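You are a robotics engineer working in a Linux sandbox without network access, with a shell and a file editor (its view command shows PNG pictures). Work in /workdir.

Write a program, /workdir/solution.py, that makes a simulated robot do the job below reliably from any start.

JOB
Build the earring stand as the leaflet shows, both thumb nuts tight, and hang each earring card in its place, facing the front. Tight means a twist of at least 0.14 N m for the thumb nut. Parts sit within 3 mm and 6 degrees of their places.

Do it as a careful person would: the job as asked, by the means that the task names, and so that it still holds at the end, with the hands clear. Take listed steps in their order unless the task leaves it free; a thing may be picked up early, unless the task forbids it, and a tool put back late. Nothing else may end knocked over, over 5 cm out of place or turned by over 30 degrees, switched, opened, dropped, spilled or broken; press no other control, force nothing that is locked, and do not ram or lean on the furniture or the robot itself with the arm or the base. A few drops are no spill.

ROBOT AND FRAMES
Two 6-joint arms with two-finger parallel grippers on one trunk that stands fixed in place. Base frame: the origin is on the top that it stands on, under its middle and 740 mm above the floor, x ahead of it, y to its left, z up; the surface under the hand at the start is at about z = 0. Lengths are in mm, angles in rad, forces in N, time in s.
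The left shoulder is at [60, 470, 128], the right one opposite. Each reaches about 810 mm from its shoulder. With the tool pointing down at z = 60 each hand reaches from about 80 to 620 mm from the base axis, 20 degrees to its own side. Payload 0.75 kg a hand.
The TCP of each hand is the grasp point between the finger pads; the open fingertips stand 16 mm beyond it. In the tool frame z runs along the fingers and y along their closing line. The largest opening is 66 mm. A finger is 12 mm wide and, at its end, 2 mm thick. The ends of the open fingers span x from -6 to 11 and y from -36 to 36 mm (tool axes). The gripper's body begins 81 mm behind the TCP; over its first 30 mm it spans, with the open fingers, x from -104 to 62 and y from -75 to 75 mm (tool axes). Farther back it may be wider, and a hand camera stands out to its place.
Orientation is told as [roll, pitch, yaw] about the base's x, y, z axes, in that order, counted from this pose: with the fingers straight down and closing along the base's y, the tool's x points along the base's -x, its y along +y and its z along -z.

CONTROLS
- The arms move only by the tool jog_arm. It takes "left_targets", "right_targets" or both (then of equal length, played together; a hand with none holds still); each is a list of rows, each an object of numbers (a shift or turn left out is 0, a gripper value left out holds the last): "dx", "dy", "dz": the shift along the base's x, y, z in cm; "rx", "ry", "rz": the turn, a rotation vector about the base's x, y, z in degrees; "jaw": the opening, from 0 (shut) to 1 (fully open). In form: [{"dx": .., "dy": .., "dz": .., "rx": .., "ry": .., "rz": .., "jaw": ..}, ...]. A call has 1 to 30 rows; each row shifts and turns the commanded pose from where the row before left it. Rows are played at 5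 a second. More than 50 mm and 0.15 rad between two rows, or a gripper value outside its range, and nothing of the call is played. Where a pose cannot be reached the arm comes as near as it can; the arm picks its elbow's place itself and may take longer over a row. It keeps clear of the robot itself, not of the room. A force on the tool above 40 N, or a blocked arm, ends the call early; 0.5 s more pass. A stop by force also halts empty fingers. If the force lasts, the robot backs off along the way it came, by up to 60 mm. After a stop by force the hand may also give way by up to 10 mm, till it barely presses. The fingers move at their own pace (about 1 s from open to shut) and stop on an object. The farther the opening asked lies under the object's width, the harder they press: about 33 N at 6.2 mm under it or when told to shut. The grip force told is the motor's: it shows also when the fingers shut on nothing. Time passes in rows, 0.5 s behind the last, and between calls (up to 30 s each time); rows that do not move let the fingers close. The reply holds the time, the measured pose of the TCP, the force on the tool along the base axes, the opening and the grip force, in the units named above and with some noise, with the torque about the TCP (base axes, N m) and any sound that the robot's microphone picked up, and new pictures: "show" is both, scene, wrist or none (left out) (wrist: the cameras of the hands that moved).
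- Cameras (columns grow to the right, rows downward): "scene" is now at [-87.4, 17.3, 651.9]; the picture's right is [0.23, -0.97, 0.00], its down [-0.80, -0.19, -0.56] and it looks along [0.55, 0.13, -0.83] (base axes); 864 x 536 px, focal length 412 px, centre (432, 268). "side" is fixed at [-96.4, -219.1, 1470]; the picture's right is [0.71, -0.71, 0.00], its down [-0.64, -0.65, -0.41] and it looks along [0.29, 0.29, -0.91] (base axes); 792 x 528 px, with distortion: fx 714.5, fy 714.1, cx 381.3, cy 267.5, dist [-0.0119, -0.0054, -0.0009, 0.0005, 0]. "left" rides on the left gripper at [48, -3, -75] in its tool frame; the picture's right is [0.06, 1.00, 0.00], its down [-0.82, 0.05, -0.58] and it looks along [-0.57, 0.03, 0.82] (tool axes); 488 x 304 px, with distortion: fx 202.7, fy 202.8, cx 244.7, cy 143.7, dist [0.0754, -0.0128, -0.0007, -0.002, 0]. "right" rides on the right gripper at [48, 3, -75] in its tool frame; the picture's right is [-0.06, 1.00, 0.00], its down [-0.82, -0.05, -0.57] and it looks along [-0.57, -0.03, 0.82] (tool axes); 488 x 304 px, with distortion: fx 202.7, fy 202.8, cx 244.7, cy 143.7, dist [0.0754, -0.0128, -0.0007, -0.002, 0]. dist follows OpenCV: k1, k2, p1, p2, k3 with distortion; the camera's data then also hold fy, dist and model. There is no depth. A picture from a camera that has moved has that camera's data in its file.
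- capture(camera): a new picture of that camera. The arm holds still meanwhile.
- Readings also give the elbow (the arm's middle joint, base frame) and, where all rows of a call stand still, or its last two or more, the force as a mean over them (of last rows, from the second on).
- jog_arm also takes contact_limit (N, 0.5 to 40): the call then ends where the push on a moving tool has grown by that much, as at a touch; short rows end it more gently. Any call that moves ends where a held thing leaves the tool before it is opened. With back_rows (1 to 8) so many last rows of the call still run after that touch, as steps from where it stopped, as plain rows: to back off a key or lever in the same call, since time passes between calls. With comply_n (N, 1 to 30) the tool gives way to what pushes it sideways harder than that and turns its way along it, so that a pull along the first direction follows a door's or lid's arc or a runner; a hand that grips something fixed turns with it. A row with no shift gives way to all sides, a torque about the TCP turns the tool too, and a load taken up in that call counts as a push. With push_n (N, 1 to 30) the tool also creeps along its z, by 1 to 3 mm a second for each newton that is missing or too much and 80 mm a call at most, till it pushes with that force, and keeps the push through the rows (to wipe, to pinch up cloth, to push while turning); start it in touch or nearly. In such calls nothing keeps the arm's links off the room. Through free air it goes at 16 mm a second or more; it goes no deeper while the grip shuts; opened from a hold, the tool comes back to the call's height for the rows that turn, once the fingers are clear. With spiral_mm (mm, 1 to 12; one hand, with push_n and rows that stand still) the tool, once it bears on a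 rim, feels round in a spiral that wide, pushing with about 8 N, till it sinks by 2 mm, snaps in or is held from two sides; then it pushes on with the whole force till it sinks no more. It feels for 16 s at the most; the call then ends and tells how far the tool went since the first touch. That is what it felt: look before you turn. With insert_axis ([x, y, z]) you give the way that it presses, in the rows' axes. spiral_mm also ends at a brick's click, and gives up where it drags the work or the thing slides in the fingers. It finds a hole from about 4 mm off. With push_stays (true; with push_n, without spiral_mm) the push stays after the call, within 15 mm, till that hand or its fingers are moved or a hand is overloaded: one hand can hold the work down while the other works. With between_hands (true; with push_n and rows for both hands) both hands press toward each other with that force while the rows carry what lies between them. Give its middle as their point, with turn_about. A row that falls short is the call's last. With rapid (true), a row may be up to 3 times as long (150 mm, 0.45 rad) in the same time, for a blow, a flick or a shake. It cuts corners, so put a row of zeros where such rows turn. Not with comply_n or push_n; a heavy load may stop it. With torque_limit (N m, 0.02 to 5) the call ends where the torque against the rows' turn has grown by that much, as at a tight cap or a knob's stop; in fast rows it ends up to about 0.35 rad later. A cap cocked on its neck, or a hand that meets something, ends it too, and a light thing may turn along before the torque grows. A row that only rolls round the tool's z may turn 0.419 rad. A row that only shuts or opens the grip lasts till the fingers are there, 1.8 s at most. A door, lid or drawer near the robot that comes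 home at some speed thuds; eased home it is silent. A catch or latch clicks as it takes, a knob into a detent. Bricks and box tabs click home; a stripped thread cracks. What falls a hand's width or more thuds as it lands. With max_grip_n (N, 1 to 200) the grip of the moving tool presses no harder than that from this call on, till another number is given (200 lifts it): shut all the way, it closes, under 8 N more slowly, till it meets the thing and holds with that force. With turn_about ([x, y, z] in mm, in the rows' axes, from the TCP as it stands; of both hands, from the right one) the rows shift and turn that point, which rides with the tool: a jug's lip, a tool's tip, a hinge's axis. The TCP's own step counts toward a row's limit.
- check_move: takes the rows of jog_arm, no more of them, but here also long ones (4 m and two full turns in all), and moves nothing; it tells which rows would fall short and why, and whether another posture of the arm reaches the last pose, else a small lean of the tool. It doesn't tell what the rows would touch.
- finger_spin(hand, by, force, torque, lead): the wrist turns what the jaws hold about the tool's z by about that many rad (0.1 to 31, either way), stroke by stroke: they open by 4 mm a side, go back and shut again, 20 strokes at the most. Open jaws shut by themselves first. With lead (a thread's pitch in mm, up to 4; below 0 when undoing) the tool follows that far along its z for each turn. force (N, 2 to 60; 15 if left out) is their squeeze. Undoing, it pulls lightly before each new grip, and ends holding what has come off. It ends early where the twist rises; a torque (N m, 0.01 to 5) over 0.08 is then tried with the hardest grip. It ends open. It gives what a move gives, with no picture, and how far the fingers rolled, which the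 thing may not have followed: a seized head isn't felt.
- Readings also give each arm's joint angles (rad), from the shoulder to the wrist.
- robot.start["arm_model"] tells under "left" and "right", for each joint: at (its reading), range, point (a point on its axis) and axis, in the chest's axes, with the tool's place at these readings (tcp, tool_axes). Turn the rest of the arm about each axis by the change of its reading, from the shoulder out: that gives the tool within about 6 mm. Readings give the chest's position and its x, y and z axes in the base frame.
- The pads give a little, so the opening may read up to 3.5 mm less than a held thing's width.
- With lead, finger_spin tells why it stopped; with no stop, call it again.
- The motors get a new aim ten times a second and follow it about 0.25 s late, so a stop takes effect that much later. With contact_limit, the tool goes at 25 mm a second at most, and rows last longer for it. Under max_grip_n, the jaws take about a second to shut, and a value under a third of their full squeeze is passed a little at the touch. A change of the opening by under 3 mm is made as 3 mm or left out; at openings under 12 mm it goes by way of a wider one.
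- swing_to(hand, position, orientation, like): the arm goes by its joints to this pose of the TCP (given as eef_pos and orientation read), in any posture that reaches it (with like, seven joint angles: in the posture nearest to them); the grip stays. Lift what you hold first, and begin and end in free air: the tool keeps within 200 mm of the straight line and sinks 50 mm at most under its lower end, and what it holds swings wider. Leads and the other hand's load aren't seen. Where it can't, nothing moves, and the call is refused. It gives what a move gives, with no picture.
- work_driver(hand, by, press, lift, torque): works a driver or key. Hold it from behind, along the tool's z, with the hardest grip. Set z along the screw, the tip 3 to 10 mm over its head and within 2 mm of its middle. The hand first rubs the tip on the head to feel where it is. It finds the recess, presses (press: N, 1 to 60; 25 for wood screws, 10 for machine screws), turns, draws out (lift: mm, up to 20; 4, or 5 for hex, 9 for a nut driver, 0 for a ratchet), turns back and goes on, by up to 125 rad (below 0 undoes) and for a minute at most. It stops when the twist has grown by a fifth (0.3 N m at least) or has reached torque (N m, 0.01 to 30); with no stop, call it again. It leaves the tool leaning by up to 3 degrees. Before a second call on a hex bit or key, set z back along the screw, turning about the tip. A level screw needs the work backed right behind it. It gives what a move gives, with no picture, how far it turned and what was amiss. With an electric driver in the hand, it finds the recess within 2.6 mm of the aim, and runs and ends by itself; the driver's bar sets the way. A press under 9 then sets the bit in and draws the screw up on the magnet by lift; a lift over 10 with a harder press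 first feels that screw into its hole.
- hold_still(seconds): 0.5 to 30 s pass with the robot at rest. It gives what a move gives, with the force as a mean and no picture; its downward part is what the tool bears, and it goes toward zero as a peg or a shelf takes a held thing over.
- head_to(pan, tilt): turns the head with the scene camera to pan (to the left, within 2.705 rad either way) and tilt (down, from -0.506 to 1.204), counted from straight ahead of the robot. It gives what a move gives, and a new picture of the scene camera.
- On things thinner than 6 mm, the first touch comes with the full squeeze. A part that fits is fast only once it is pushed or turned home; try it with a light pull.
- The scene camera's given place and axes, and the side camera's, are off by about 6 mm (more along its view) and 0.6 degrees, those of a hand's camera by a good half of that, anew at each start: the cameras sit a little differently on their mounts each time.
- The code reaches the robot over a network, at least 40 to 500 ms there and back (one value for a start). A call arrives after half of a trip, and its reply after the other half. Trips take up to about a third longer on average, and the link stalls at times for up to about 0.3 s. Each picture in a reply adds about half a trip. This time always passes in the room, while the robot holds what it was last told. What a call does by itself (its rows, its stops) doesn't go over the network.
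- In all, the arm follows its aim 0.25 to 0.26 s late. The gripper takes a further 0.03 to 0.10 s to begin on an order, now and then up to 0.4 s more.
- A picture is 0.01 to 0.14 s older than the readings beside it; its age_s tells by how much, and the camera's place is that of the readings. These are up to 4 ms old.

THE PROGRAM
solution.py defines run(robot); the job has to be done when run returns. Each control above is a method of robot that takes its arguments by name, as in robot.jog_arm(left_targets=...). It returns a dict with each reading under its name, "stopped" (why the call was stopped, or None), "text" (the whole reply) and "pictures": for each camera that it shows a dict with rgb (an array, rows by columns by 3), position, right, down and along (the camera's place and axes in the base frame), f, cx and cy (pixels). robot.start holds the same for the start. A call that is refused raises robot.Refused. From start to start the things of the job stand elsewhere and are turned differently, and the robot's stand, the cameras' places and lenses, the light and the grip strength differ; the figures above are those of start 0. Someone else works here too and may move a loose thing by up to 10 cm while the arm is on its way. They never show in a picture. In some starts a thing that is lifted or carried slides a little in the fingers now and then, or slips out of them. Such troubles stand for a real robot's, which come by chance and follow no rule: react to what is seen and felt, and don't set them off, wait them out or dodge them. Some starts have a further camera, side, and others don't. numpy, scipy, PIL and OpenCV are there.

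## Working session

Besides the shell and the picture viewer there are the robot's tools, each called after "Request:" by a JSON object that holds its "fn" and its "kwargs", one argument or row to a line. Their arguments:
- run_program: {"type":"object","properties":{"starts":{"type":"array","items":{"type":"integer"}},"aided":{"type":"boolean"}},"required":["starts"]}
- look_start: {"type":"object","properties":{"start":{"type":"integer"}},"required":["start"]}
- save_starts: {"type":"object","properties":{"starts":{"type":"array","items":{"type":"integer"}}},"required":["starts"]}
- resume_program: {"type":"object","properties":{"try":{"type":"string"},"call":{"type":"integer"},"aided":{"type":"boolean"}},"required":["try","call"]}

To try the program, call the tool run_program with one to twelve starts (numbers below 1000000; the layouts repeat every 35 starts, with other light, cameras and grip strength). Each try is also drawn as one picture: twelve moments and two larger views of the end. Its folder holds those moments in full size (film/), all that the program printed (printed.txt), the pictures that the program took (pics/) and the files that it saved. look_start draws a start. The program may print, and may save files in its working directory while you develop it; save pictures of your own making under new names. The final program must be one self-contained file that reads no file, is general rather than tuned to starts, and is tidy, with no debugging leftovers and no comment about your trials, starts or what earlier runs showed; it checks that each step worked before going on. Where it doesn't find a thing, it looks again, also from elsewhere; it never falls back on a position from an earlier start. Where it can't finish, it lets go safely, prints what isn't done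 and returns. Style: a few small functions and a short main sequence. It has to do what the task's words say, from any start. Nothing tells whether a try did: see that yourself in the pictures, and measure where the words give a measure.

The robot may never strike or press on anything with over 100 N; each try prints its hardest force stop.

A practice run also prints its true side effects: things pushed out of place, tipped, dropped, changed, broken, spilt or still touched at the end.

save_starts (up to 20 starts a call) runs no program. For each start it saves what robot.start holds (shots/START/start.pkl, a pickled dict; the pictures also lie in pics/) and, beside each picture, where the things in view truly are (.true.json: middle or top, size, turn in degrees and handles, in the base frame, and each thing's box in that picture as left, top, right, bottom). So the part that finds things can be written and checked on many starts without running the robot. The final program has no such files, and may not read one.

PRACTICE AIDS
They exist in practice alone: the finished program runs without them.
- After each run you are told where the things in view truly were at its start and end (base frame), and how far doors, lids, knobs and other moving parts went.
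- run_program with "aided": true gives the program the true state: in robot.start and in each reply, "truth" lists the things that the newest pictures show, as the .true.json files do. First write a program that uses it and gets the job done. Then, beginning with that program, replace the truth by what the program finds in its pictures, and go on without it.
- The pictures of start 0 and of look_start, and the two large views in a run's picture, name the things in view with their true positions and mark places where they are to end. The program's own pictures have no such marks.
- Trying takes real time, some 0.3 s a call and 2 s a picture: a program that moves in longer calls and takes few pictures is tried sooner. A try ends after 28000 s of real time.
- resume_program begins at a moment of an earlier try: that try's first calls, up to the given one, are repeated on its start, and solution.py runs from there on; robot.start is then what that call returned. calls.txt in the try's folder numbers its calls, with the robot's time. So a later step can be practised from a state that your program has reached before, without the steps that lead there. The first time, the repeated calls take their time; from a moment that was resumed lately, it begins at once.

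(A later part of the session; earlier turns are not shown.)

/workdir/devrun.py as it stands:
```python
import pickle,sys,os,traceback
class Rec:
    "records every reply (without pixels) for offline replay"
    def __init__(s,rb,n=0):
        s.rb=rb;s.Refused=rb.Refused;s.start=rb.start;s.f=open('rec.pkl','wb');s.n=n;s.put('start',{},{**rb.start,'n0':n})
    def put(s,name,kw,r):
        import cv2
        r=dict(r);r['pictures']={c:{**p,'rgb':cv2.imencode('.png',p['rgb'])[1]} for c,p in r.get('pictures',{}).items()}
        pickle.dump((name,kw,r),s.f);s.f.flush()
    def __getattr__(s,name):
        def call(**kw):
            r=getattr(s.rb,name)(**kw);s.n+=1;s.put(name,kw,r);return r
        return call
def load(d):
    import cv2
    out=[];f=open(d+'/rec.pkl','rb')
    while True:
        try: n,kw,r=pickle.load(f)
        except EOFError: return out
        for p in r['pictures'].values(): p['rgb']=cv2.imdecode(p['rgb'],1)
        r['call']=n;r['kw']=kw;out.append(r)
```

Request:
{"fn": "run_program", "kwargs": {
  "starts": [1,3,4,5,6,7,8,9,10,11,12,13],
  "aided": true
}}

```text
start 1: the program ran to its end; ended at 70 s after 32 calls; force stops 0; side effects: none; picture: runs/027_start1/film.png
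truly, at the start (base frame, mm): earring stand base middle [415.0, 194.0, 18.0], turned -87.0 degrees; stepped side middle [405.0, 494.0, 84.0], turned -88.0 degrees; stepped side middle [406.0, 454.0, 84.0], turned -88.0 degrees; card rail middle [403.0, 340.0, 32.0], turned 2.0 degrees; card rail middle [402.0, 366.0, 32.0], turned 2.0 degrees; card rail middle [401.0, 392.0, 32.0], turned 2.0 degrees; stall sign middle [400.0, 418.0, 45.0], turned 2.0 degrees; earring card middle [418.0, -23.0, 31.0], turned -81.0 degrees; earring card middle [354.0, 23.0, 31.0], turned -81.0 degrees; earring card middle [482.0, -70.0, 31.0], turned -81.0 degrees; earring card middle [371.0, -87.0, 31.0], turned -81.0 degrees; earring card middle [409.0, 32.0, 31.0], turned -81.0 degrees; earring card middle [473.0, -15.0, 31.0], turned -81.0 degrees; earring card middle [426.0, -79.0, 31.0], turned -81.0 degrees; earring card middle [362.0, -32.0, 31.0], turned -81.0 degrees; earring card middle [465.0, 40.0, 31.0], turned -81.0 degrees
truly, at the end (base frame, mm): earring stand base middle [415.0, 194.0, 18.0], turned -87.0 degrees; stepped side middle [379.0, 428.0, 61.0], turned -88.0 degrees; stepped side middle [421.0, 110.0, 84.0], turned -87.0 degrees; card rail middle [402.0, 340.0, 32.0], turned 2.0 degrees; card rail middle [401.0, 366.0, 32.0], turned 2.0 degrees; card rail middle [400.0, 392.0, 32.0], turned 2.0 degrees; stall sign middle [399.0, 415.0, 45.0], turned 2.0 degrees; earring card middle [418.0, -23.0, 31.0], turned -81.0 degrees; earring card middle [354.0, 23.0, 31.0], turned -81.0 degrees; earring card middle [482.0, -70.0, 31.0], turned -81.0 degrees; earring card middle [371.0, -87.0, 31.0], turned -81.0 degrees; earring card middle [409.0, 32.0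, 31.0], turned -81.0 degrees; earring card middle [473.0, -15.0, 31.0], turned -81.0 degrees; earring card middle [426.0, -79.0, 31.0], turned -81.0 degrees; earring card middle [362.0, -32.0, 31.0], turned -81.0 degrees; earring card middle [465.0, 40.0, 31.0], turned -81.0 degrees
['1@32 a move was cut short: stopped in row 6 (']

start 3: the program ran to its end; ended at 0 s after 0 calls; force stops 0; side effects: none; picture: runs/027_start3/film.png
truly, at the start (base frame, mm): earring stand base middle [398.0, 206.0, 18.0], turned -92.0 degrees; stepped side middle [365.0, 517.0, 84.0], turned -93.0 degrees; stepped side middle [364.0, 477.0, 84.0], turned -93.0 degrees; card rail middle [350.0, 364.0, 32.0], turned -3.0 degrees; card rail middle [352.0, 390.0, 32.0], turned -3.0 degrees; card rail middle [353.0, 416.0, 32.0], turned -3.0 degrees; stall sign middle [354.0, 442.0, 45.0], turned -3.0 degrees; earring card middle [410.0, -17.0, 31.0], turned -82.0 degrees; earring card middle [347.0, 31.0, 31.0], turned -82.0 degrees; earring card middle [473.0, -65.0, 31.0], turned -82.0 degrees; earring card middle [362.0, -80.0, 31.0], turned -82.0 degrees; earring card middle [402.0, 39.0, 31.0], turned -82.0 degrees; earring card middle [465.0, -10.0, 31.0], turned -82.0 degrees; earring card middle [417.0, -72.0, 31.0], turned -82.0 degrees; earring card middle [354.0, -24.0, 31.0], turned -82.0 degrees; earring card middle [458.0, 46.0, 31.0], turned -82.0 degrees
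truly, at the end (base frame, mm): earring stand base middle [398.0, 206.0, 18.0], turned -92.0 degrees; stepped side middle [365.0, 517.0, 84.0], turned -93.0 degrees; stepped side middle [364.0, 477.0, 84.0], turned -93.0 degrees; card rail middle [350.0, 364.0, 32.0], turned -3.0 degrees; card rail middle [352.0, 390.0, 32.0], turned -3.0 degrees; card rail middle [353.0, 416.0, 32.0], turned -3.0 degrees; stall sign middle [354.0, 442.0, 45.0], turned -3.0 degrees; earring card middle [410.0, -17.0, 31.0], turned -82.0 degrees; earring card middle [347.0, 31.0, 31.0], turned -82.0 degrees; earring card middle [473.0, -65.0, 31.0], turned -82.0 degrees; earring card middle [362.0, -80.0, 31.0], turned -82.0 degrees; earring card middle [402.0, 39.0, 31.0], turned -82.0 degrees; earring card middle [465.0, -10.0, 31.0], turned -82.0 degrees; earring card middle [417.0, -72.0, 31.0], turned -82.0 degrees; earring card middle [354.0, -24.0, 31.0], turned -82.0 degrees; earring card middle [458.0, 46.0, 31.0], turned -82.0 degrees
['CRASH 0 Trouble("a pose is out of the arm\'s reach")']

start 4: the program ran to its end; ended at 1259 s after 566 calls; force stops 0; side effects: none; picture: runs/027_start4/film.png
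truly, at the start (base frame, mm): earring stand base middle [404.0, 213.0, 18.0], turned -92.0 degrees; stepped side middle [360.0, 515.0, 84.0], turned -89.0 degrees; stepped side middle [361.0, 475.0, 84.0], turned -89.0 degrees; card rail middle [355.0, 361.0, 32.0], turned 1.0 degrees; card rail middle [355.0, 387.0, 32.0], turned 1.0 degrees; card rail middle [354.0, 413.0, 32.0], turned 1.0 degrees; stall sign middle [354.0, 439.0, 45.0], turned 1.0 degrees; earring card middle [435.0, -19.0, 31.0], turned -93.0 degrees; earring card middle [382.0, 39.0, 31.0], turned -93.0 degrees; earring card middle [489.0, -78.0, 31.0], turned -93.0 degrees; earring card middle [377.0, -73.0, 31.0], turned -93.0 degrees; earring card middle [438.0, 36.0, 31.0], turned -93.0 degrees; earring card middle [491.0, -22.0, 31.0], turned -93.0 degrees; earring card middle [433.0, -75.0, 31.0], turned -93.0 degrees; earring card middle [379.0, -17.0, 31.0], turned -93.0 degrees; earring card middle [494.0, 34.0, 31.0], turned -93.0 degrees
truly, at the end (base frame, mm): earring stand base middle [411.0, 223.0, 18.0], turned -97.0 degrees; stepped side middle [423.0, 307.0, 84.0], turned -97.0 degrees; stepped side middle [403.0, 139.0, 84.0], turned -97.0 degrees; card rail middle [388.0, 226.0, 74.0], turned -97.0 degrees; card rail middle [425.0, 221.0, 102.0], turned -97.0 degrees; card rail middle [349.0, 411.0, 32.0], turned 1.0 degrees; stall sign middle [490.0, 213.0, 171.0], turned -97.0 degrees; earring card middle [308.0, 279.0, 5.0], turned -5.0 degrees; earring card middle [388.0, 226.0, 61.0], turned -97.0 degrees; earring card middle [382.0, 182.0, 61.0], turned -97.0 degrees; earring card middle [392.0, -79.0, 31.0], turned -74.0 degrees; earring card middle [413.0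, 46.0, 31.0], turned -74.0 degrees; earring card middle [483.0, 8.0, 31.0], turned -74.0 degrees; earring card middle [445.0, -61.0, 31.0], turned -74.0 degrees; earring card middle [424.0, 218.0, 89.0], turned -97.0 degrees; earring card middle [468.0, 59.0, 31.0], turned -74.0 degrees
['6@411 a move was cut short: stopped in row 4 (', '9@442 no rail', '10@443 no rail', '11@444 no rail', '12@461 gave up', '14@493 gave up']

start 5: the program ran to its end; ended at 299 s after 153 calls; force stops 0; side effects: es nut1 is still touched; picture: runs/027_start5/film.png
truly, at the start (base frame, mm): earring stand base middle [319.0, 207.0, 18.0], turned -3.0 degrees; stepped side middle [367.0, 522.0, 84.0], turned -92.0 degrees; stepped side middle [366.0, 482.0, 84.0], turned -92.0 degrees; card rail middle [353.0, 369.0, 32.0], turned -2.0 degrees; card rail middle [354.0, 395.0, 32.0], turned -2.0 degrees; card rail middle [355.0, 421.0, 32.0], turned -2.0 degrees; stall sign middle [356.0, 446.0, 45.0], turned -2.0 degrees; earring card middle [418.0, -41.0, 31.0], turned -87.0 degrees; earring card middle [359.0, 12.0, 31.0], turned -87.0 degrees; earring card middle [476.0, -94.0, 31.0], turned -87.0 degrees; earring card middle [365.0, -100.0, 31.0], turned -87.0 degrees; earring card middle [415.0, 15.0, 31.0], turned -87.0 degrees; earring card middle [474.0, -38.0, 31.0], turned -87.0 degrees; earring card middle [420.0, -97.0, 31.0], turned -87.0 degrees; earring card middle [362.0, -44.0, 31.0], turned -87.0 degrees; earring card middle [471.0, 18.0, 31.0], turned -87.0 degrees
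truly, at the end (base frame, mm): earring stand base middle [320.0, 203.0, 18.0], turned -4.0 degrees; stepped side middle [235.0, 210.0, 84.0], turned -4.0 degrees; stepped side middle [405.0, 199.0, 84.0], turned -4.0 degrees; card rail middle [353.0, 369.0, 32.0], turned -2.0 degrees; card rail middle [354.0, 395.0, 32.0], turned -2.0 degrees; card rail middle [355.0, 421.0, 32.0], turned -2.0 degrees; stall sign middle [356.0, 446.0, 45.0], turned -2.0 degrees; earring card middle [418.0, -41.0, 31.0], turned -87.0 degrees; earring card middle [359.0, 12.0, 31.0], turned -87.0 degrees; earring card middle [476.0, -94.0, 31.0], turned -87.0 degrees; earring card middle [365.0, -100.0, 31.0], turned -87.0 degrees; earring card middle [415.0, 15.0, 31.0], turned -87.0 degrees; earring card middle [474.0, -38.0, 31.0], turned -87.0 degrees; earring card middle [420.0, -97.0, 31.0], turned -87.0 degrees; earring card middle [362.0, -44.0, 31.0], turned -87.0 degrees; earring card middle [471.0, 18.0, 31.0], turned -87.0 degrees
['2@153 gave up']

start 6: the program ran to its end; ended at 1008 s after 572 calls; force stops 0; side effects: none; picture: runs/027_start6/film.png
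truly, at the start (base frame, mm): earring stand base middle [371.0, 186.0, 18.0], turned 4.0 degrees; stepped side middle [301.0, 486.0, 84.0], turned -99.0 degrees; stepped side middle [294.0, 447.0, 84.0], turned -99.0 degrees; card rail middle [268.0, 335.0, 32.0], turned -9.0 degrees; card rail middle [272.0, 361.0, 32.0], turned -9.0 degrees; card rail middle [276.0, 387.0, 32.0], turned -9.0 degrees; stall sign middle [280.0, 412.0, 45.0], turned -9.0 degrees; earring card middle [431.0, -12.0, 31.0], turned -92.0 degrees; earring card middle [377.0, 46.0, 31.0], turned -92.0 degrees; earring card middle [484.0, -71.0, 31.0], turned -92.0 degrees; earring card middle [372.0, -66.0, 31.0], turned -92.0 degrees; earring card middle [433.0, 43.0, 31.0], turned -92.0 degrees; earring card middle [487.0, -15.0, 31.0], turned -92.0 degrees; earring card middle [428.0, -68.0, 31.0], turned -92.0 degrees; earring card middle [375.0, -10.0, 31.0], turned -92.0 degrees; earring card middle [489.0, 41.0, 31.0], turned -92.0 degrees
truly, at the end (base frame, mm): earring stand base middle [378.0, 193.0, 18.0], turned 9.0 degrees; stepped side middle [294.0, 181.0, 84.0], turned 9.0 degrees; stepped side middle [461.0, 209.0, 84.0], turned 9.0 degrees; card rail middle [382.0, 170.0, 74.0], turned 9.0 degrees; card rail middle [376.0, 207.0, 102.0], turned 9.0 degrees; card rail middle [370.0, 244.0, 130.0], turned 9.0 degrees; stall sign middle [365.0, 270.0, 171.0], turned 9.0 degrees; earring card middle [329.0, 161.0, 61.0], turned 9.0 degrees; earring card middle [319.0, 237.0, 117.0], turned 9.0 degrees; earring card middle [435.0, 178.0, 61.0], turned 9.0 degrees; earring card middle [325.0, 199.0, 89.0], turned 10.0 degrees; earring card middle [378.0, 207.0, 89.0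], turned 9.0 degrees; earring card middle [427.0, 216.0, 89.0], turned 9.0 degrees; earring card middle [421.0, 254.0, 117.0], turned 9.0 degrees; earring card middle [372.0, 245.0, 117.0], turned 9.0 degrees; earring card middle [382.0, 170.0, 61.0], turned 9.0 degrees
[]

start 7: the program ran to its end; ended at 0 s after 0 calls; force stops 0; side effects: none; picture: runs/027_start7/film.png
truly, at the start (base frame, mm): earring stand base middle [387.0, 196.0, 18.0], turned -87.0 degrees; stepped side middle [389.0, 507.0, 84.0], turned -86.0 degrees; stepped side middle [392.0, 467.0, 84.0], turned -86.0 degrees; card rail middle [391.0, 353.0, 32.0], turned 4.0 degrees; card rail middle [390.0, 379.0, 32.0], turned 4.0 degrees; card rail middle [388.0, 405.0, 32.0], turned 4.0 degrees; stall sign middle [386.0, 431.0, 45.0], turned 4.0 degrees; earring card middle [432.0, -20.0, 31.0], turned -87.0 degrees; earring card middle [373.0, 33.0, 31.0], turned -87.0 degrees; earring card middle [491.0, -73.0, 31.0], turned -87.0 degrees; earring card middle [379.0, -79.0, 31.0], turned -87.0 degrees; earring card middle [429.0, 36.0, 31.0], turned -87.0 degrees; earring card middle [488.0, -17.0, 31.0], turned -87.0 degrees; earring card middle [435.0, -76.0, 31.0], turned -87.0 degrees; earring card middle [376.0, -23.0, 31.0], turned -87.0 degrees; earring card middle [485.0, 39.0, 31.0], turned -87.0 degrees
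truly, at the end (base frame, mm): earring stand base middle [387.0, 196.0, 18.0], turned -87.0 degrees; stepped side middle [389.0, 507.0, 84.0], turned -86.0 degrees; stepped side middle [392.0, 467.0, 84.0], turned -86.0 degrees; card rail middle [391.0, 353.0, 32.0], turned 4.0 degrees; card rail middle [390.0, 379.0, 32.0], turned 4.0 degrees; card rail middle [388.0, 405.0, 32.0], turned 4.0 degrees; stall sign middle [386.0, 431.0, 45.0], turned 4.0 degrees; earring card middle [432.0, -20.0, 31.0], turned -87.0 degrees; earring card middle [373.0, 33.0, 31.0], turned -87.0 degrees; earring card middle [491.0, -73.0, 31.0], turned -87.0 degrees; earring card middle [379.0, -79.0, 31.0], turned -87.0 degrees; earring card middle [429.0, 36.0, 31.0], turned -87.0 degrees; earring card middle [488.0, -17.0, 31.0], turned -87.0 degrees; earring card middle [435.0, -76.0, 31.0], turned -87.0 degrees; earring card middle [376.0, -23.0, 31.0], turned -87.0 degrees; earring card middle [485.0, 39.0, 31.0], turned -87.0 degrees
['CRASH 0 Trouble("a pose is out of the arm\'s reach")']

start 8: the program ran to its end; ended at 0 s after 0 calls; force stops 0; side effects: none; picture: runs/027_start8/film.png
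truly, at the start (base frame, mm): earring stand base middle [341.0, 206.0, 18.0], turned -11.0 degrees; stepped side middle [423.0, 513.0, 84.0], turned -98.0 degrees; stepped side middle [417.0, 474.0, 84.0], turned -98.0 degrees; card rail middle [395.0, 362.0, 32.0], turned -8.0 degrees; card rail middle [398.0, 388.0, 32.0], turned -8.0 degrees; card rail middle [401.0, 413.0, 32.0], turned -8.0 degrees; stall sign middle [405.0, 439.0, 45.0], turned -8.0 degrees; earring card middle [414.0, -40.0, 31.0], turned -88.0 degrees; earring card middle [356.0, 14.0, 31.0], turned -88.0 degrees; earring card middle [472.0, -94.0, 31.0], turned -88.0 degrees; earring card middle [360.0, -98.0, 31.0], turned -88.0 degrees; earring card middle [412.0, 16.0, 31.0], turned -88.0 degrees; earring card middle [470.0, -38.0, 31.0], turned -88.0 degrees; earring card middle [416.0, -96.0, 31.0], turned -88.0 degrees; earring card middle [358.0, -42.0, 31.0], turned -88.0 degrees; earring card middle [468.0, 18.0, 31.0], turned -88.0 degrees
truly, at the end (base frame, mm): earring stand base middle [341.0, 206.0, 18.0], turned -11.0 degrees; stepped side middle [423.0, 513.0, 84.0], turned -98.0 degrees; stepped side middle [417.0, 474.0, 84.0], turned -98.0 degrees; card rail middle [395.0, 362.0, 32.0], turned -8.0 degrees; card rail middle [398.0, 388.0, 32.0], turned -8.0 degrees; card rail middle [401.0, 413.0, 32.0], turned -8.0 degrees; stall sign middle [405.0, 439.0, 45.0], turned -8.0 degrees; earring card middle [414.0, -40.0, 31.0], turned -88.0 degrees; earring card middle [356.0, 14.0, 31.0], turned -88.0 degrees; earring card middle [472.0, -94.0, 31.0], turned -88.0 degrees; earring card middle [360.0, -98.0, 31.0], turned -88.0 degrees; earring card middle [412.0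, 16.0, 31.0], turned -88.0 degrees; earring card middle [470.0, -38.0, 31.0], turned -88.0 degrees; earring card middle [416.0, -96.0, 31.0], turned -88.0 degrees; earring card middle [358.0, -42.0, 31.0], turned -88.0 degrees; earring card middle [468.0, 18.0, 31.0], turned -88.0 degrees
['CRASH 0 Trouble("a pose is out of the arm\'s reach")']

start 9: the program ran to its end; ended at 282 s after 156 calls; force stops 0; side effects: es nut0 is still touched; picture: runs/027_start9/film.png
truly, at the start (base frame, mm): earring stand base middle [375.0, 185.0, 18.0], turned -89.0 degrees; stepped side middle [416.0, 496.0, 84.0], turned -92.0 degrees; stepped side middle [414.0, 456.0, 84.0], turned -92.0 degrees; card rail middle [403.0, 342.0, 32.0], turned -2.0 degrees; card rail middle [404.0, 368.0, 32.0], turned -2.0 degrees; card rail middle [405.0, 394.0, 32.0], turned -2.0 degrees; stall sign middle [405.0, 420.0, 45.0], turned -2.0 degrees; earring card middle [434.0, -33.0, 31.0], turned -85.0 degrees; earring card middle [374.0, 18.0, 31.0], turned -85.0 degrees; earring card middle [494.0, -85.0, 31.0], turned -85.0 degrees; earring card middle [383.0, -94.0, 31.0], turned -85.0 degrees; earring card middle [429.0, 22.0, 31.0], turned -85.0 degrees; earring card middle [490.0, -29.0, 31.0], turned -85.0 degrees; earring card middle [439.0, -89.0, 31.0], turned -85.0 degrees; earring card middle [378.0, -38.0, 31.0], turned -85.0 degrees; earring card middle [485.0, 27.0, 31.0], turned -85.0 degrees
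truly, at the end (base frame, mm): earring stand base middle [371.0, 182.0, 18.0], turned -90.0 degrees; stepped side middle [372.0, 267.0, 84.0], turned -89.0 degrees; stepped side middle [373.0, 97.0, 84.0], turned -89.0 degrees; card rail middle [403.0, 342.0, 32.0], turned -2.0 degrees; card rail middle [404.0, 368.0, 32.0], turned -2.0 degrees; card rail middle [404.0, 394.0, 32.0], turned -2.0 degrees; stall sign middle [405.0, 420.0, 45.0], turned -2.0 degrees; earring card middle [434.0, -33.0, 31.0], turned -85.0 degrees; earring card middle [374.0, 18.0, 31.0], turned -85.0 degrees; earring card middle [494.0, -85.0, 31.0], turned -85.0 degrees; earring card middle [383.0, -94.0, 31.0], turned -85.0 degrees; earring card middle [429.0, 22.0, 31.0], turned -85.0 degrees; earring card middle [490.0, -29.0, 31.0], turned -85.0 degrees; earring card middle [439.0, -89.0, 31.0], turned -85.0 degrees; earring card middle [378.0, -38.0, 31.0], turned -85.0 degrees; earring card middle [485.0, 27.0, 31.0], turned -85.0 degrees
['2@156 gave up']

start 10: the program ran to its end; ended at 1050 s after 560 calls; force stops 0; side effects: none; picture: runs/027_start10/film.png
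truly, at the start (base frame, mm): earring stand base middle [353.0, 189.0, 18.0], turned -169.0 degrees; stepped side middle [287.0, 510.0, 84.0], turned -83.0 degrees; stepped side middle [292.0, 470.0, 84.0], turned -83.0 degrees; card rail middle [299.0, 356.0, 32.0], turned 7.0 degrees; card rail middle [296.0, 382.0, 32.0], turned 7.0 degrees; card rail middle [292.0, 407.0, 32.0], turned 7.0 degrees; stall sign middle [289.0, 433.0, 45.0], turned 7.0 degrees; earring card middle [411.0, -39.0, 31.0], turned -96.0 degrees; earring card middle [361.0, 22.0, 31.0], turned -96.0 degrees; earring card middle [461.0, -100.0, 31.0], turned -96.0 degrees; earring card middle [350.0, -89.0, 31.0], turned -96.0 degrees; earring card middle [416.0, 17.0, 31.0], turned -96.0 degrees; earring card middle [467.0, -44.0, 31.0], turned -96.0 degrees; earring card middle [405.0, -95.0, 31.0], turned -96.0 degrees; earring card middle [355.0, -33.0, 31.0], turned -96.0 degrees; earring card middle [472.0, 11.0, 31.0], turned -96.0 degrees
truly, at the end (base frame, mm): earring stand base middle [350.0, 194.0, 18.0], turned -168.0 degrees; stepped side middle [434.0, 209.0, 84.0], turned -169.0 degrees; stepped side middle [267.0, 175.0, 84.0], turned -169.0 degrees; card rail middle [332.0, 227.0, 60.0], turned 26.0 degrees; card rail middle [353.0, 180.0, 102.0], turned 12.0 degrees; card rail middle [360.0, 143.0, 130.0], turned 12.0 degrees; stall sign middle [366.0, 118.0, 171.0], turned 12.0 degrees; earring card middle [401.0, -45.0, 31.0], turned -96.0 degrees; earring card middle [412.0, 154.0, 117.0], turned -168.0 degrees; earring card middle [452.0, -106.0, 31.0], turned -96.0 degrees; earring card middle [433.0, 18.0, 21.0], turned -95.0 degrees; earring card middle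 [353.0, 181.0, 89.0], turned -168.0 degrees; earring card middle [302.0, 170.0, 89.0], turned -168.0 degrees; earring card middle [309.0, 132.0, 117.0], turned -168.0 degrees; earring card middle [361.0, 142.0, 117.0], turned -168.0 degrees; earring card middle [464.0, 4.0, 31.0], turned -96.0 degrees
['4@389 a move was cut short: stopped in row 9 (', '12@515 a move was cut short: stopped in row 11 ', '15@547 no rail', '16@548 no rail', '17@549 no rail']

start 11: the program ran to its end; ended at 1120 s after 532 calls; force stops 0; side effects: es sign is still touched; picture: runs/027_start11/film.png
truly, at the start (base frame, mm): earring stand base middle [339.0, 188.0, 18.0], turned 168.0 degrees; stepped side middle [341.0, 505.0, 84.0], turned -85.0 degrees; stepped side middle [345.0, 465.0, 84.0], turned -85.0 degrees; card rail middle [347.0, 351.0, 32.0], turned 5.0 degrees; card rail middle [345.0, 377.0, 32.0], turned 5.0 degrees; card rail middle [342.0, 403.0, 32.0], turned 5.0 degrees; stall sign middle [340.0, 429.0, 45.0], turned 5.0 degrees; earring card middle [420.0, -22.0, 31.0], turned -92.0 degrees; earring card middle [366.0, 36.0, 31.0], turned -92.0 degrees; earring card middle [474.0, -80.0, 31.0], turned -92.0 degrees; earring card middle [363.0, -76.0, 31.0], turned -92.0 degrees; earring card middle [422.0, 34.0, 31.0], turned -92.0 degrees; earring card middle [476.0, -24.0, 31.0], turned -92.0 degrees; earring card middle [418.0, -78.0, 31.0], turned -92.0 degrees; earring card middle [364.0, -20.0, 31.0], turned -92.0 degrees; earring card middle [478.0, 32.0, 31.0], turned -92.0 degrees
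truly, at the end (base frame, mm): earring stand base middle [336.0, 188.0, 18.0], turned 168.0 degrees; stepped side middle [419.0, 170.0, 84.0], turned 168.0 degrees; stepped side middle [252.0, 203.0, 84.0], turned 168.0 degrees; card rail middle [340.0, 212.0, 74.0], turned -11.0 degrees; card rail middle [333.0, 175.0, 102.0], turned -11.0 degrees; card rail middle [325.0, 138.0, 130.0], turned -11.0 degrees; stall sign middle [246.0, 641.0, 228.0], turned -1.0 degrees; earring card middle [420.0, -22.0, 31.0], turned -92.0 degrees; earring card middle [366.0, 36.0, 31.0], turned -92.0 degrees; earring card middle [474.0, -80.0, 31.0], turned -92.0 degrees; earring card middle [363.0, -76.0, 31.0], turned -92.0 degrees; earring card middle [422.0, 34.0, 31.0], turned -92.0 degrees; earring card middle [476.0, -24.0, 31.0], turned -92.0 degrees; earring card middle [418.0, -78.0, 31.0], turned -92.0 degrees; earring card middle [364.0, -20.0, 31.0], turned -92.0 degrees; earring card middle [478.0, 32.0, 31.0], turned -92.0 degrees
['7@532 gave up']

start 12: the program ran to its end; ended at 1197 s after 608 calls; force stops 0; side effects: es sign is still touched; picture: runs/027_start12/film.png
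truly, at the start (base frame, mm): earring stand base middle [381.0, 253.0, 18.0], turned -81.0 degrees; stepped side middle [308.0, 568.0, 84.0], turned -93.0 degrees; stepped side middle [306.0, 528.0, 84.0], turned -93.0 degrees; card rail middle [293.0, 415.0, 32.0], turned -3.0 degrees; card rail middle [294.0, 441.0, 32.0], turned -3.0 degrees; card rail middle [295.0, 467.0, 32.0], turned -3.0 degrees; stall sign middle [296.0, 493.0, 45.0], turned -3.0 degrees; earring card middle [417.0, 13.0, 31.0], turned -95.0 degrees; earring card middle [366.0, 73.0, 31.0], turned -95.0 degrees; earring card middle [469.0, -47.0, 31.0], turned -95.0 degrees; earring card middle [357.0, -38.0, 31.0], turned -95.0 degrees; earring card middle [422.0, 69.0, 31.0], turned -95.0 degrees; earring card middle [473.0, 8.0, 31.0], turned -95.0 degrees; earring card middle [413.0, -43.0, 31.0], turned -95.0 degrees; earring card middle [361.0, 17.0, 31.0], turned -95.0 degrees; earring card middle [478.0, 64.0, 31.0], turned -95.0 degrees
truly, at the end (base frame, mm): earring stand base middle [412.0, 269.0, 18.0], turned -97.0 degrees; stepped side middle [425.0, 354.0, 84.0], turned -97.0 degrees; stepped side middle [403.0, 185.0, 84.0], turned -97.0 degrees; card rail middle [388.0, 273.0, 74.0], turned -97.0 degrees; card rail middle [426.0, 268.0, 102.0], turned -97.0 degrees; card rail middle [480.0, 389.0, 87.0], turned 81.0 degrees; stall sign middle [258.0, 636.0, 243.0], turned -1.0 degrees; earring card middle [417.0, 13.0, 31.0], turned -95.0 degrees; earring card middle [366.0, 73.0, 31.0], turned -95.0 degrees; earring card middle [469.0, -47.0, 31.0], turned -95.0 degrees; earring card middle [357.0, -38.0, 31.0], turned -95.0 degrees; earring card middle [422.0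, 69.0, 31.0], turned -95.0 degrees; earring card middle [473.0, 8.0, 31.0], turned -95.0 degrees; earring card middle [413.0, -43.0, 31.0], turned -95.0 degrees; earring card middle [361.0, 17.0, 31.0], turned -95.0 degrees; earring card middle [478.0, 64.0, 31.0], turned -95.0 degrees
['6@477 gave up', '7@608 gave up']

start 13: the program ran to its end; ended at 1021 s after 563 calls; force stops 0; side effects: none; picture: runs/027_start13/film.png
truly, at the start (base frame, mm): earring stand base middle [190.0, 166.0, 18.0], turned 101.0 degrees; stepped side middle [380.0, 512.0, 84.0], turned -81.0 degrees; stepped side middle [386.0, 472.0, 84.0], turned -81.0 degrees; card rail middle [395.0, 358.0, 32.0], turned 9.0 degrees; card rail middle [391.0, 384.0, 32.0], turned 9.0 degrees; card rail middle [387.0, 410.0, 32.0], turned 9.0 degrees; stall sign middle [383.0, 435.0, 45.0], turned 9.0 degrees; earring card middle [414.0, 57.0, 31.0], turned -101.0 degrees; earring card middle [370.0, 123.0, 31.0], turned -101.0 degrees; earring card middle [458.0, -9.0, 31.0], turned -101.0 degrees; earring card middle [348.0, 13.0, 31.0], turned -101.0 degrees; earring card middle [425.0, 112.0, 31.0], turned -101.0 degrees; earring card middle [469.0, 46.0, 31.0], turned -101.0 degrees; earring card middle [403.0, 2.0, 31.0], turned -101.0 degrees; earring card middle [359.0, 68.0, 31.0], turned -101.0 degrees; earring card middle [480.0, 101.0, 31.0], turned -101.0 degrees
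truly, at the end (base frame, mm): earring stand base middle [192.0, 170.0, 18.0], turned 103.0 degrees; stepped side middle [209.0, 87.0, 84.0], turned 103.0 degrees; stepped side middle [170.0, 253.0, 84.0], turned 103.0 degrees; card rail middle [215.0, 176.0, 74.0], turned -77.0 degrees; card rail middle [178.0, 167.0, 102.0], turned -77.0 degrees; card rail middle [141.0, 158.0, 130.0], turned -77.0 degrees; stall sign middle [116.0, 153.0, 171.0], turned -77.0 degrees; earring card middle [227.0, 124.0, 61.0], turned 103.0 degrees; earring card middle [153.0, 109.0, 117.0], turned 103.0 degrees; earring card middle [203.0, 226.0, 61.0], turned 103.0 degrees; earring card middle [190.0, 117.0, 89.0], turned 103.0 degrees; earring card middle [178.0, 167.0, 89.0], turned 103.0 degrees; earring card middle [166.0, 217.0, 89.0], turned 104.0 degrees; earring card middle [129.0, 209.0, 117.0], turned 103.0 degrees; earring card middle [141.0, 159.0, 117.0], turned 103.0 degrees; earring card middle [215.0, 176.0, 61.0], turned 103.0 degrees
[]
```

```bash
cd /workdir
for s in 1 4 5 6 9 10 11 12 13; do echo "== $s"; grep -hE 'TROUBLE|heard|TRUE base moved|FINAL|FAILED' runs/027_start$s/log.txt | grep -v '360' | cut -c1-150 | sed 's/stopped in row/row/; s/(left hand): //'; done
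```

```text
== 1
30 TROUBLE fit_side a move was cut short: row 6 the held thing left the tool; the commanded pose is now the measured one
32 FAILED 1 a move was cut short: row 6 the held thing left the tool; the commanded pose is now the measured one
== 4
142 FINAL 0 0.05 26.1 0.10/20.5 0.18/20.5 0.15/20.5 0.15/20.5 0.17/20.5 0.14/20.8 0.13/20.8 0.11/20.8 0.13/20.8
157 FINAL 0 0.05 26.3 0.04/20.8 -0.02/20.5 0.09/20.5 0.06/20.5 0.17/20.5 0.16/20.8 0.15/20.8 0.12/20.8 0.06/20.8
172 FINAL 2.5 0.05 26.1 0.07/20.8 0.07/20.8 0.01/20.5 0.03/20.5 0.10/20.5 0.12/20.5 0.14/20.5 0.16/20.5 0.12/20.8
187 FINAL -2 0.05 25.4 0.11/20.8 0.10/20.8 0.00/20.8 0.06/20.5 0.09/20.5 0.17/20.5 0.18/20.5 0.16/20.8 0.13/20.8
319 FINAL 0 0.04 26.0 0.04/20.5 0.06/20.5 0.11/20.5 0.09/20.5 0.09/20.5 0.11/20.5 0.17/20.5 0.12/20.5 0.16/20.8
334 FINAL 0 0.04 25.9 0.13/20.8 0.12/20.8 0.07/20.8 0.02/20.8 0.02/20.8 0.07/20.5 0.13/20.5 0.15/20.5 0.19/20.5
349 FINAL 2.5 0.04 25.4 0.11/20.8 0.09/20.8 0.08/20.8 0.12/20.8 0.04/20.8 0.07/20.5 0.07/20.5 0.10/20.5 0.16/20.5
364 FINAL -2 0.04 26.6 0.15/20.8 0.09/20.8 0.08/20.8 0.06/20.8 0.08/20.8 0.03/20.8 0.04/20.5 0.10/20.5 0.16/20.5
409 TROUBLE fit_bar a move was cut short: row 4 the held thing left the tool; the commanded pose is now the measured one
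411 FAILED 6 a move was cut short: row 4 the held thing left the tool; the commanded pose is now the measured one
439 TROUBLE fetch_tray the tray is not where it was
442 FAILED 9 no rail
443 FAILED 10 no rail
444 FAILED 11 no rail
447 TROUBLE fit_card the tray is not where it was
452 TROUBLE fit_card the tray is not where it was
458 TROUBLE fit_card the tray is not where it was
461 FAILED 12 gave up
477 TROUBLE fit_card the tray is not where it was
483 TROUBLE fit_card the tray is not where it was
489 TROUBLE fit_card the tray is not where it was
493 FAILED 14 gave up
513 TRUE base moved [ 0.  6. -2.]
519 TRUE base moved [ 3.  1. -1.]
540 TROUBLE fit_card the tray is not where it was
== 5
84 TROUBLE fit_nut a nut does not go onto its stud
117 TROUBLE fit_nut a nut does not go onto its stud
150 TROUBLE fit_nut a nut does not go onto its stud
153 FAILED 2 gave up
== 6
146 FINAL 0 0.05 33.4 0.10/20.5 0.11/20.5 0.11/20.5 0.09/20.5 0.18/20.5 0.17/20.5 0.24/20.5 0.15/20.5 0.30/20.5
161 FINAL 0 0.05 33.0 0.21/20.8 0.19/20.8 0.15/20.8 0.15/20.8 0.10/20.8 0.07/20.5 -0.02/20.2 0.20/20.2 0.19/20.2
178 FINAL 2.5 0.05 32.9 0.19/20.8 0.18/20.8 0.19/20.8 0.13/20.8 0.08/20.8 0.09/20.8 0.02/20.5 0.07/20.5 0.12/20.5
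193 FINAL -2 0.05 32.8 0.24/20.5 0.18/20.8 0.19/20.8 0.14/20.8 0.18/20.8 0.10/20.8 0.11/20.5 0.02/20.5 0.12/20.5
302 FINAL 0 0.05 33.0 0.03/20.5 0.07/20.5 0.12/20.5 0.07/20.5 0.16/20.5 0.13/20.5 0.12/20.5 0.27/20.5 0.19/20.5
318 FINAL 0 0.05 33.2 0.23/20.8 0.17/20.8 0.18/20.8 0.15/20.8 0.13/20.8 0.07/20.8 0.03/20.5 0.11/20.5 0.13/20.5
333 FINAL 2.5 0.05 33.2 0.24/20.5 0.23/20.8 0.19/20.8 0.16/20.8 0.14/20.8 0.12/20.8 0.07/20.8 0.06/20.5 0.09/20.5
348 FINAL -2 0.05 33.3 0.18/20.5 0.27/20.5 0.25/20.8 0.25/20.8 0.15/20.8 0.12/20.8 0.09/20.8 0.07/20.8 0.05/20.5
== 9
77 TROUBLE fit_nut a nut does not go onto its stud
116 TROUBLE fit_nut a nut does not go onto its stud
124 TRUE base moved [-5. -2. -1.]
153 TROUBLE fit_nut a nut does not go onto its stud
156 FAILED 2 gave up
== 10
179 FINAL 0 0.05 33.3 0.11/20.4 0.12/20.4 0.16/20.4 0.20/20.4 0.17/20.5 0.22/20.5 0.25/20.5 0.22/20.5 0.22/20.7
194 FINAL 0 0.05 33.0 0.14/20.8 0.08/20.8 0.08/20.7 0.04/20.5 0.09/20.4 0.16/20.4 0.20/20.4 0.22/20.5 0.20/20.5
209 FINAL 2.5 0.05 33.1 0.13/20.8 0.11/20.8 0.10/20.7 0.06/20.5 0.03/20.5 0.11/20.4 0.19/20.3 0.27/20.3 0.15/20.4
225 FINAL -2 0.05 33.4 0.18/20.8 0.12/20.8 0.10/20.8 0.12/20.7 0.07/20.5 0.04/20.5 0.12/20.4 0.17/20.4 0.22/20.5
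331 FINAL 0 0.04 33.7 0.08/20.8 0.07/20.7 0.08/20.5 0.10/20.4 0.12/20.4 0.12/20.4 0.15/20.4 0.23/20.4 0.27/20.4
346 FINAL 0 0.04 32.9 0.25/20.5 0.23/20.7 0.17/20.8 0.15/20.8 0.14/20.8 0.14/20.8 0.08/20.7 0.05/20.5 0.11/20.4
361 FINAL 2.5 0.04 33.5 0.18/20.4 0.23/20.5 0.20/20.5 0.21/20.8 0.20/20.8 0.12/20.8 0.14/20.8 0.08/20.7 0.07/20.5
377 FINAL -2 0.04 33.1 0.12/20.4 0.17/20.4 0.21/20.5 0.24/20.7 0.15/20.8 0.20/20.8 0.20/20.8 0.13/20.8 0.09/20.7
387 TROUBLE fit_bar a move was cut short: row 9 the held thing left the tool; the commanded pose is now the measured one
389 FAILED 4 a move was cut short: row 9 the held thing left the tool; the commanded pose is now the measured one
513 TROUBLE fit_card a move was cut short: row 11 the held thing left the tool; the commanded pose is now the measured one
515 FAILED 12 a move was cut short: row 11 the held thing left the tool; the commanded pose is now the measured one
547 FAILED 15 no rail
548 FAILED 16 no rail
549 FAILED 17 no rail
== 11
157 FINAL 0 0.06 32.5 0.06/20.8 0.03/20.5 0.05/20.3 0.13/20.3 0.17/20.3 0.09/20.3 0.17/20.3 0.16/20.5 0.28/20.5
172 FINAL 0 0.06 32.9 0.14/20.8 0.16/20.8 0.08/20.8 0.08/20.8 0.07/20.8 0.06/20.5 0.05/20.5 0.11/20.3 0.18/20.3
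187 FINAL 2.5 0.06 32.9 0.18/20.5 0.19/20.8 0.17/20.8 0.13/20.8 0.08/20.8 0.05/20.5 0.06/20.5 0.03/20.3 0.12/20.3
202 FINAL -2 0.06 33.6 0.18/20.5 0.23/20.8 0.21/20.8 0.16/20.8 0.14/20.8 0.14/20.8 0.09/20.8 -0.00/20.5 0.09/20.3
313 FINAL 0 0.05 32.8 0.06/20.8 0.06/20.8 0.03/20.5 0.04/20.3 0.13/20.3 0.11/20.3 0.12/20.3 0.16/20.3 0.22/20.3
328 FINAL 0 0.05 32.6 0.21/20.5 0.18/20.8 0.20/20.8 0.17/20.8 0.12/20.8 0.12/20.8 0.10/20.8 0.04/20.5 0.10/20.3
344 FINAL 2.5 0.05 33.4 0.21/20.5 0.23/20.5 0.22/20.8 0.17/20.8 0.17/20.8 0.12/20.8 0.13/20.8 0.09/20.8 0.03/20.5
456 TROUBLE fit_bar the sign does not go into its notch
493 TROUBLE fit_bar the sign does not go into its notch
529 TROUBLE fit_bar the sign does not go into its notch
532 FAILED 7 gave up
== 12
146 FINAL 0 0.05 32.5 0.09/20.8 0.12/20.8 0.20/20.8 0.14/20.8 0.08/20.8 0.06/20.7 0.07/20.5 0.11/20.4 0.10/20.4
161 FINAL 0 0.05 32.8 0.19/20.5 0.13/20.5 0.25/20.5 0.19/20.5 0.18/20.7 0.21/20.8 0.16/20.8 0.15/20.8 0.17/20.8
177 FINAL 2.5 0.05 32.9 0.03/20.5 0.00/20.3 0.18/20.3 0.23/20.3 0.24/20.4 0.18/20.5 0.22/20.5 0.16/20.7 0.04/20.5
192 FINAL -2 0.05 32.9 0.06/20.7 0.07/20.5 0.11/20.4 0.17/20.4 0.20/20.5 0.28/20.5 0.23/20.7 0.22/20.8 0.15/20.8
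310 FINAL 0 0.05 33.4 0.09/20.5 0.10/20.5 0.14/20.5 0.19/20.5 0.20/20.5 0.23/20.5 0.19/20.7 0.18/20.8 0.11/20.8
325 FINAL 0 0.05 33.0 0.10/20.7 0.01/20.5 0.09/20.5 0.04/20.4 0.15/20.4 0.16/20.5 0.22/20.5 0.20/20.7 0.20/20.8
340 FINAL 2.5 0.05 32.5 0.12/20.8 0.09/20.7 0.08/20.5 0.06/20.5 0.09/20.3 0.17/20.3 0.29/20.4 0.27/20.4 0.22/20.5
355 FINAL -2 0.05 33.3 0.14/20.8 0.13/20.8 0.11/20.7 0.07/20.5 0.11/20.5 0.15/20.4 0.15/20.4 0.28/20.5 0.26/20.5
402 TRUE base moved [16.  3. -6.]
404 TRUE base moved [19.  6. -7.]
408 TROUBLE fit_bar the stand is not where it was
444 TROUBLE fit_bar the rail does not sit in both notches
474 TROUBLE fit_bar the rail does not sit in both notches
477 FAILED 6 gave up
521 TROUBLE fit_bar the sign does not go into its notch
562 TROUBLE fit_bar the sign does not go into its notch
605 TROUBLE fit_bar the sign does not go into its notch
608 FAILED 7 gave up
== 13
145 FINAL 0 0.05 33.1 0.13/20.5 0.14/20.5 0.20/20.5 0.17/20.5 0.20/20.5 0.22/20.7 0.20/20.7 0.20/20.7 0.14/20.7
160 FINAL 0 0.05 33.1 0.09/20.7 0.06/20.7 0.05/20.5 0.16/20.5 0.21/20.5 0.21/20.5 0.22/20.7 0.20/20.7 0.19/20.7
175 FINAL 2.5 0.05 33.6 0.13/20.7 0.07/20.7 0.04/20.5 0.03/20.5 0.15/20.2 0.20/20.2 0.22/20.5 0.23/20.5 0.23/20.7
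191 FINAL -2 0.05 33.2 0.19/20.7 0.09/20.7 0.09/20.7 0.01/20.5 0.06/20.5 0.16/20.5 0.27/20.5 0.28/20.7 0.19/20.7
299 FINAL 0 0.06 32.6 0.07/20.7 0.08/20.7 0.12/20.7 0.16/20.7 0.09/20.7 0.03/20.7 0.07/20.7 0.04/20.7 0.02/20.5
315 FINAL 0 0.06 33.1 0.12/20.5 0.11/20.5 0.17/20.5 0.17/20.5 0.21/20.5 0.15/20.7 0.22/20.7 0.13/20.7 0.12/20.7
331 FINAL 2.5 0.06 33.0 0.03/20.7 -0.00/20.5 0.09/20.2 0.20/20.2 0.23/20.2 0.25/20.5 0.18/20.5 0.17/20.7 -0.06/20.5
347 FINAL -2 0.06 33.0 0.10/20.7 0.06/20.7 0.05/20.5 0.06/20.5 0.12/20.5 0.22/20.5 0.22/20.7 0.23/20.7 0.18/20.7
```

```bash
cd /workdir
cat > drops.py <<'E'
from dev import *
from devrun import load
for d in sorted(sum([glob.glob('runs/%s_*'%a) for a in sys.argv[1:]],[])):
    if not os.path.exists(d+'/rec.pkl'): continue
    L=load(d);g=None;k=0
    for n,r in enumerate(L):
        if 'left_eef_pos' not in r: continue
        rows=r['kw'].get('left_targets') or []
        if any(x.get('jaw')==0 for x in rows) and not any('rz' in x for x in rows): g=r;gn=n
        if r.get('stopped') and 'left the tool' in r['stopped']:
            p=[q for q in L[:n] if 'left_eef_pos' in q][-1];row=int(r['stopped'].split()[3])
            c=np.cumsum([[x.get(a,0)*10 for a in ('dx','dy','dz')] for x in rows],0)
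            print(d[5:],n,'w',g['left_grip_width'],'gripped',gn,g['left_eef_pos'],'t',g['time'],'| call from',p['left_eef_pos'],p['time'],'row',row,'/',len(rows),'to',r['left_eef_pos'],r['time'],'dist',np.round(np.array(r['left_eef_pos'])-g['left_eef_pos']))
E
python drops.py 026 027; python ov.py 027:1 31 32 s=1; cp v/a.png v/b1.png;  python ov.py 027:10 388 389 514 515 s=1; python - <<'E'
import cv2,numpy as np
a,b=cv2.imread('v/b1.png'),cv2.imread('v/a.png');w=min(a.shape[1],b.shape[1],1360);cv2.imwrite('v/a.png',np.vstack([a[:400,:w],b[:450,:w],b[536:950,:w]]))
E
```

```text
026_start2 392 w 1.9 gripped 390 [312.7, 384.4, 49.6] t 792.3 | call from [312.3, 383.8, 69.3] 793.9 row 6 / 12 to [241.2, 283.0, 114.6] 795.8 dist [ -72. -101.   65.]
027_start1 30 w 5.0 gripped 28 [367.7, 494.1, 75.8] t 64.1 | call from [366.5, 494.4, 102.2] 65.8 row 6 / 11 to [370.5, 383.7, 155.6] 67.8 dist [   3. -110.   80.]
027_start10 387 w 1.8 gripped 385 [248.2, 346.8, 50.0] t 727.3 | call from [247.9, 346.9, 70.8] 728.8 row 9 / 9 to [295.8, 203.1, 118.6] 731.3 dist [  48. -144.   69.]
027_start10 513 w 7.0 gripped 511 [132.7, -101.6, 71.6] t 960.2 | call from [132.5, -101.4, 92.0] 962.3 row 11 / 26 to [249.0, 30.8, 162.1] 965.2 dist [116. 132.  90.]
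027_start4 409 w 1.9 gripped 407 [301.1, 411.7, 49.5] t 835.7 | call from [300.9, 411.9, 70.7] 837.3 row 4 / 20 to [312.4, 400.7, 101.4] 838.9 dist [ 11. -11.  52.]
```

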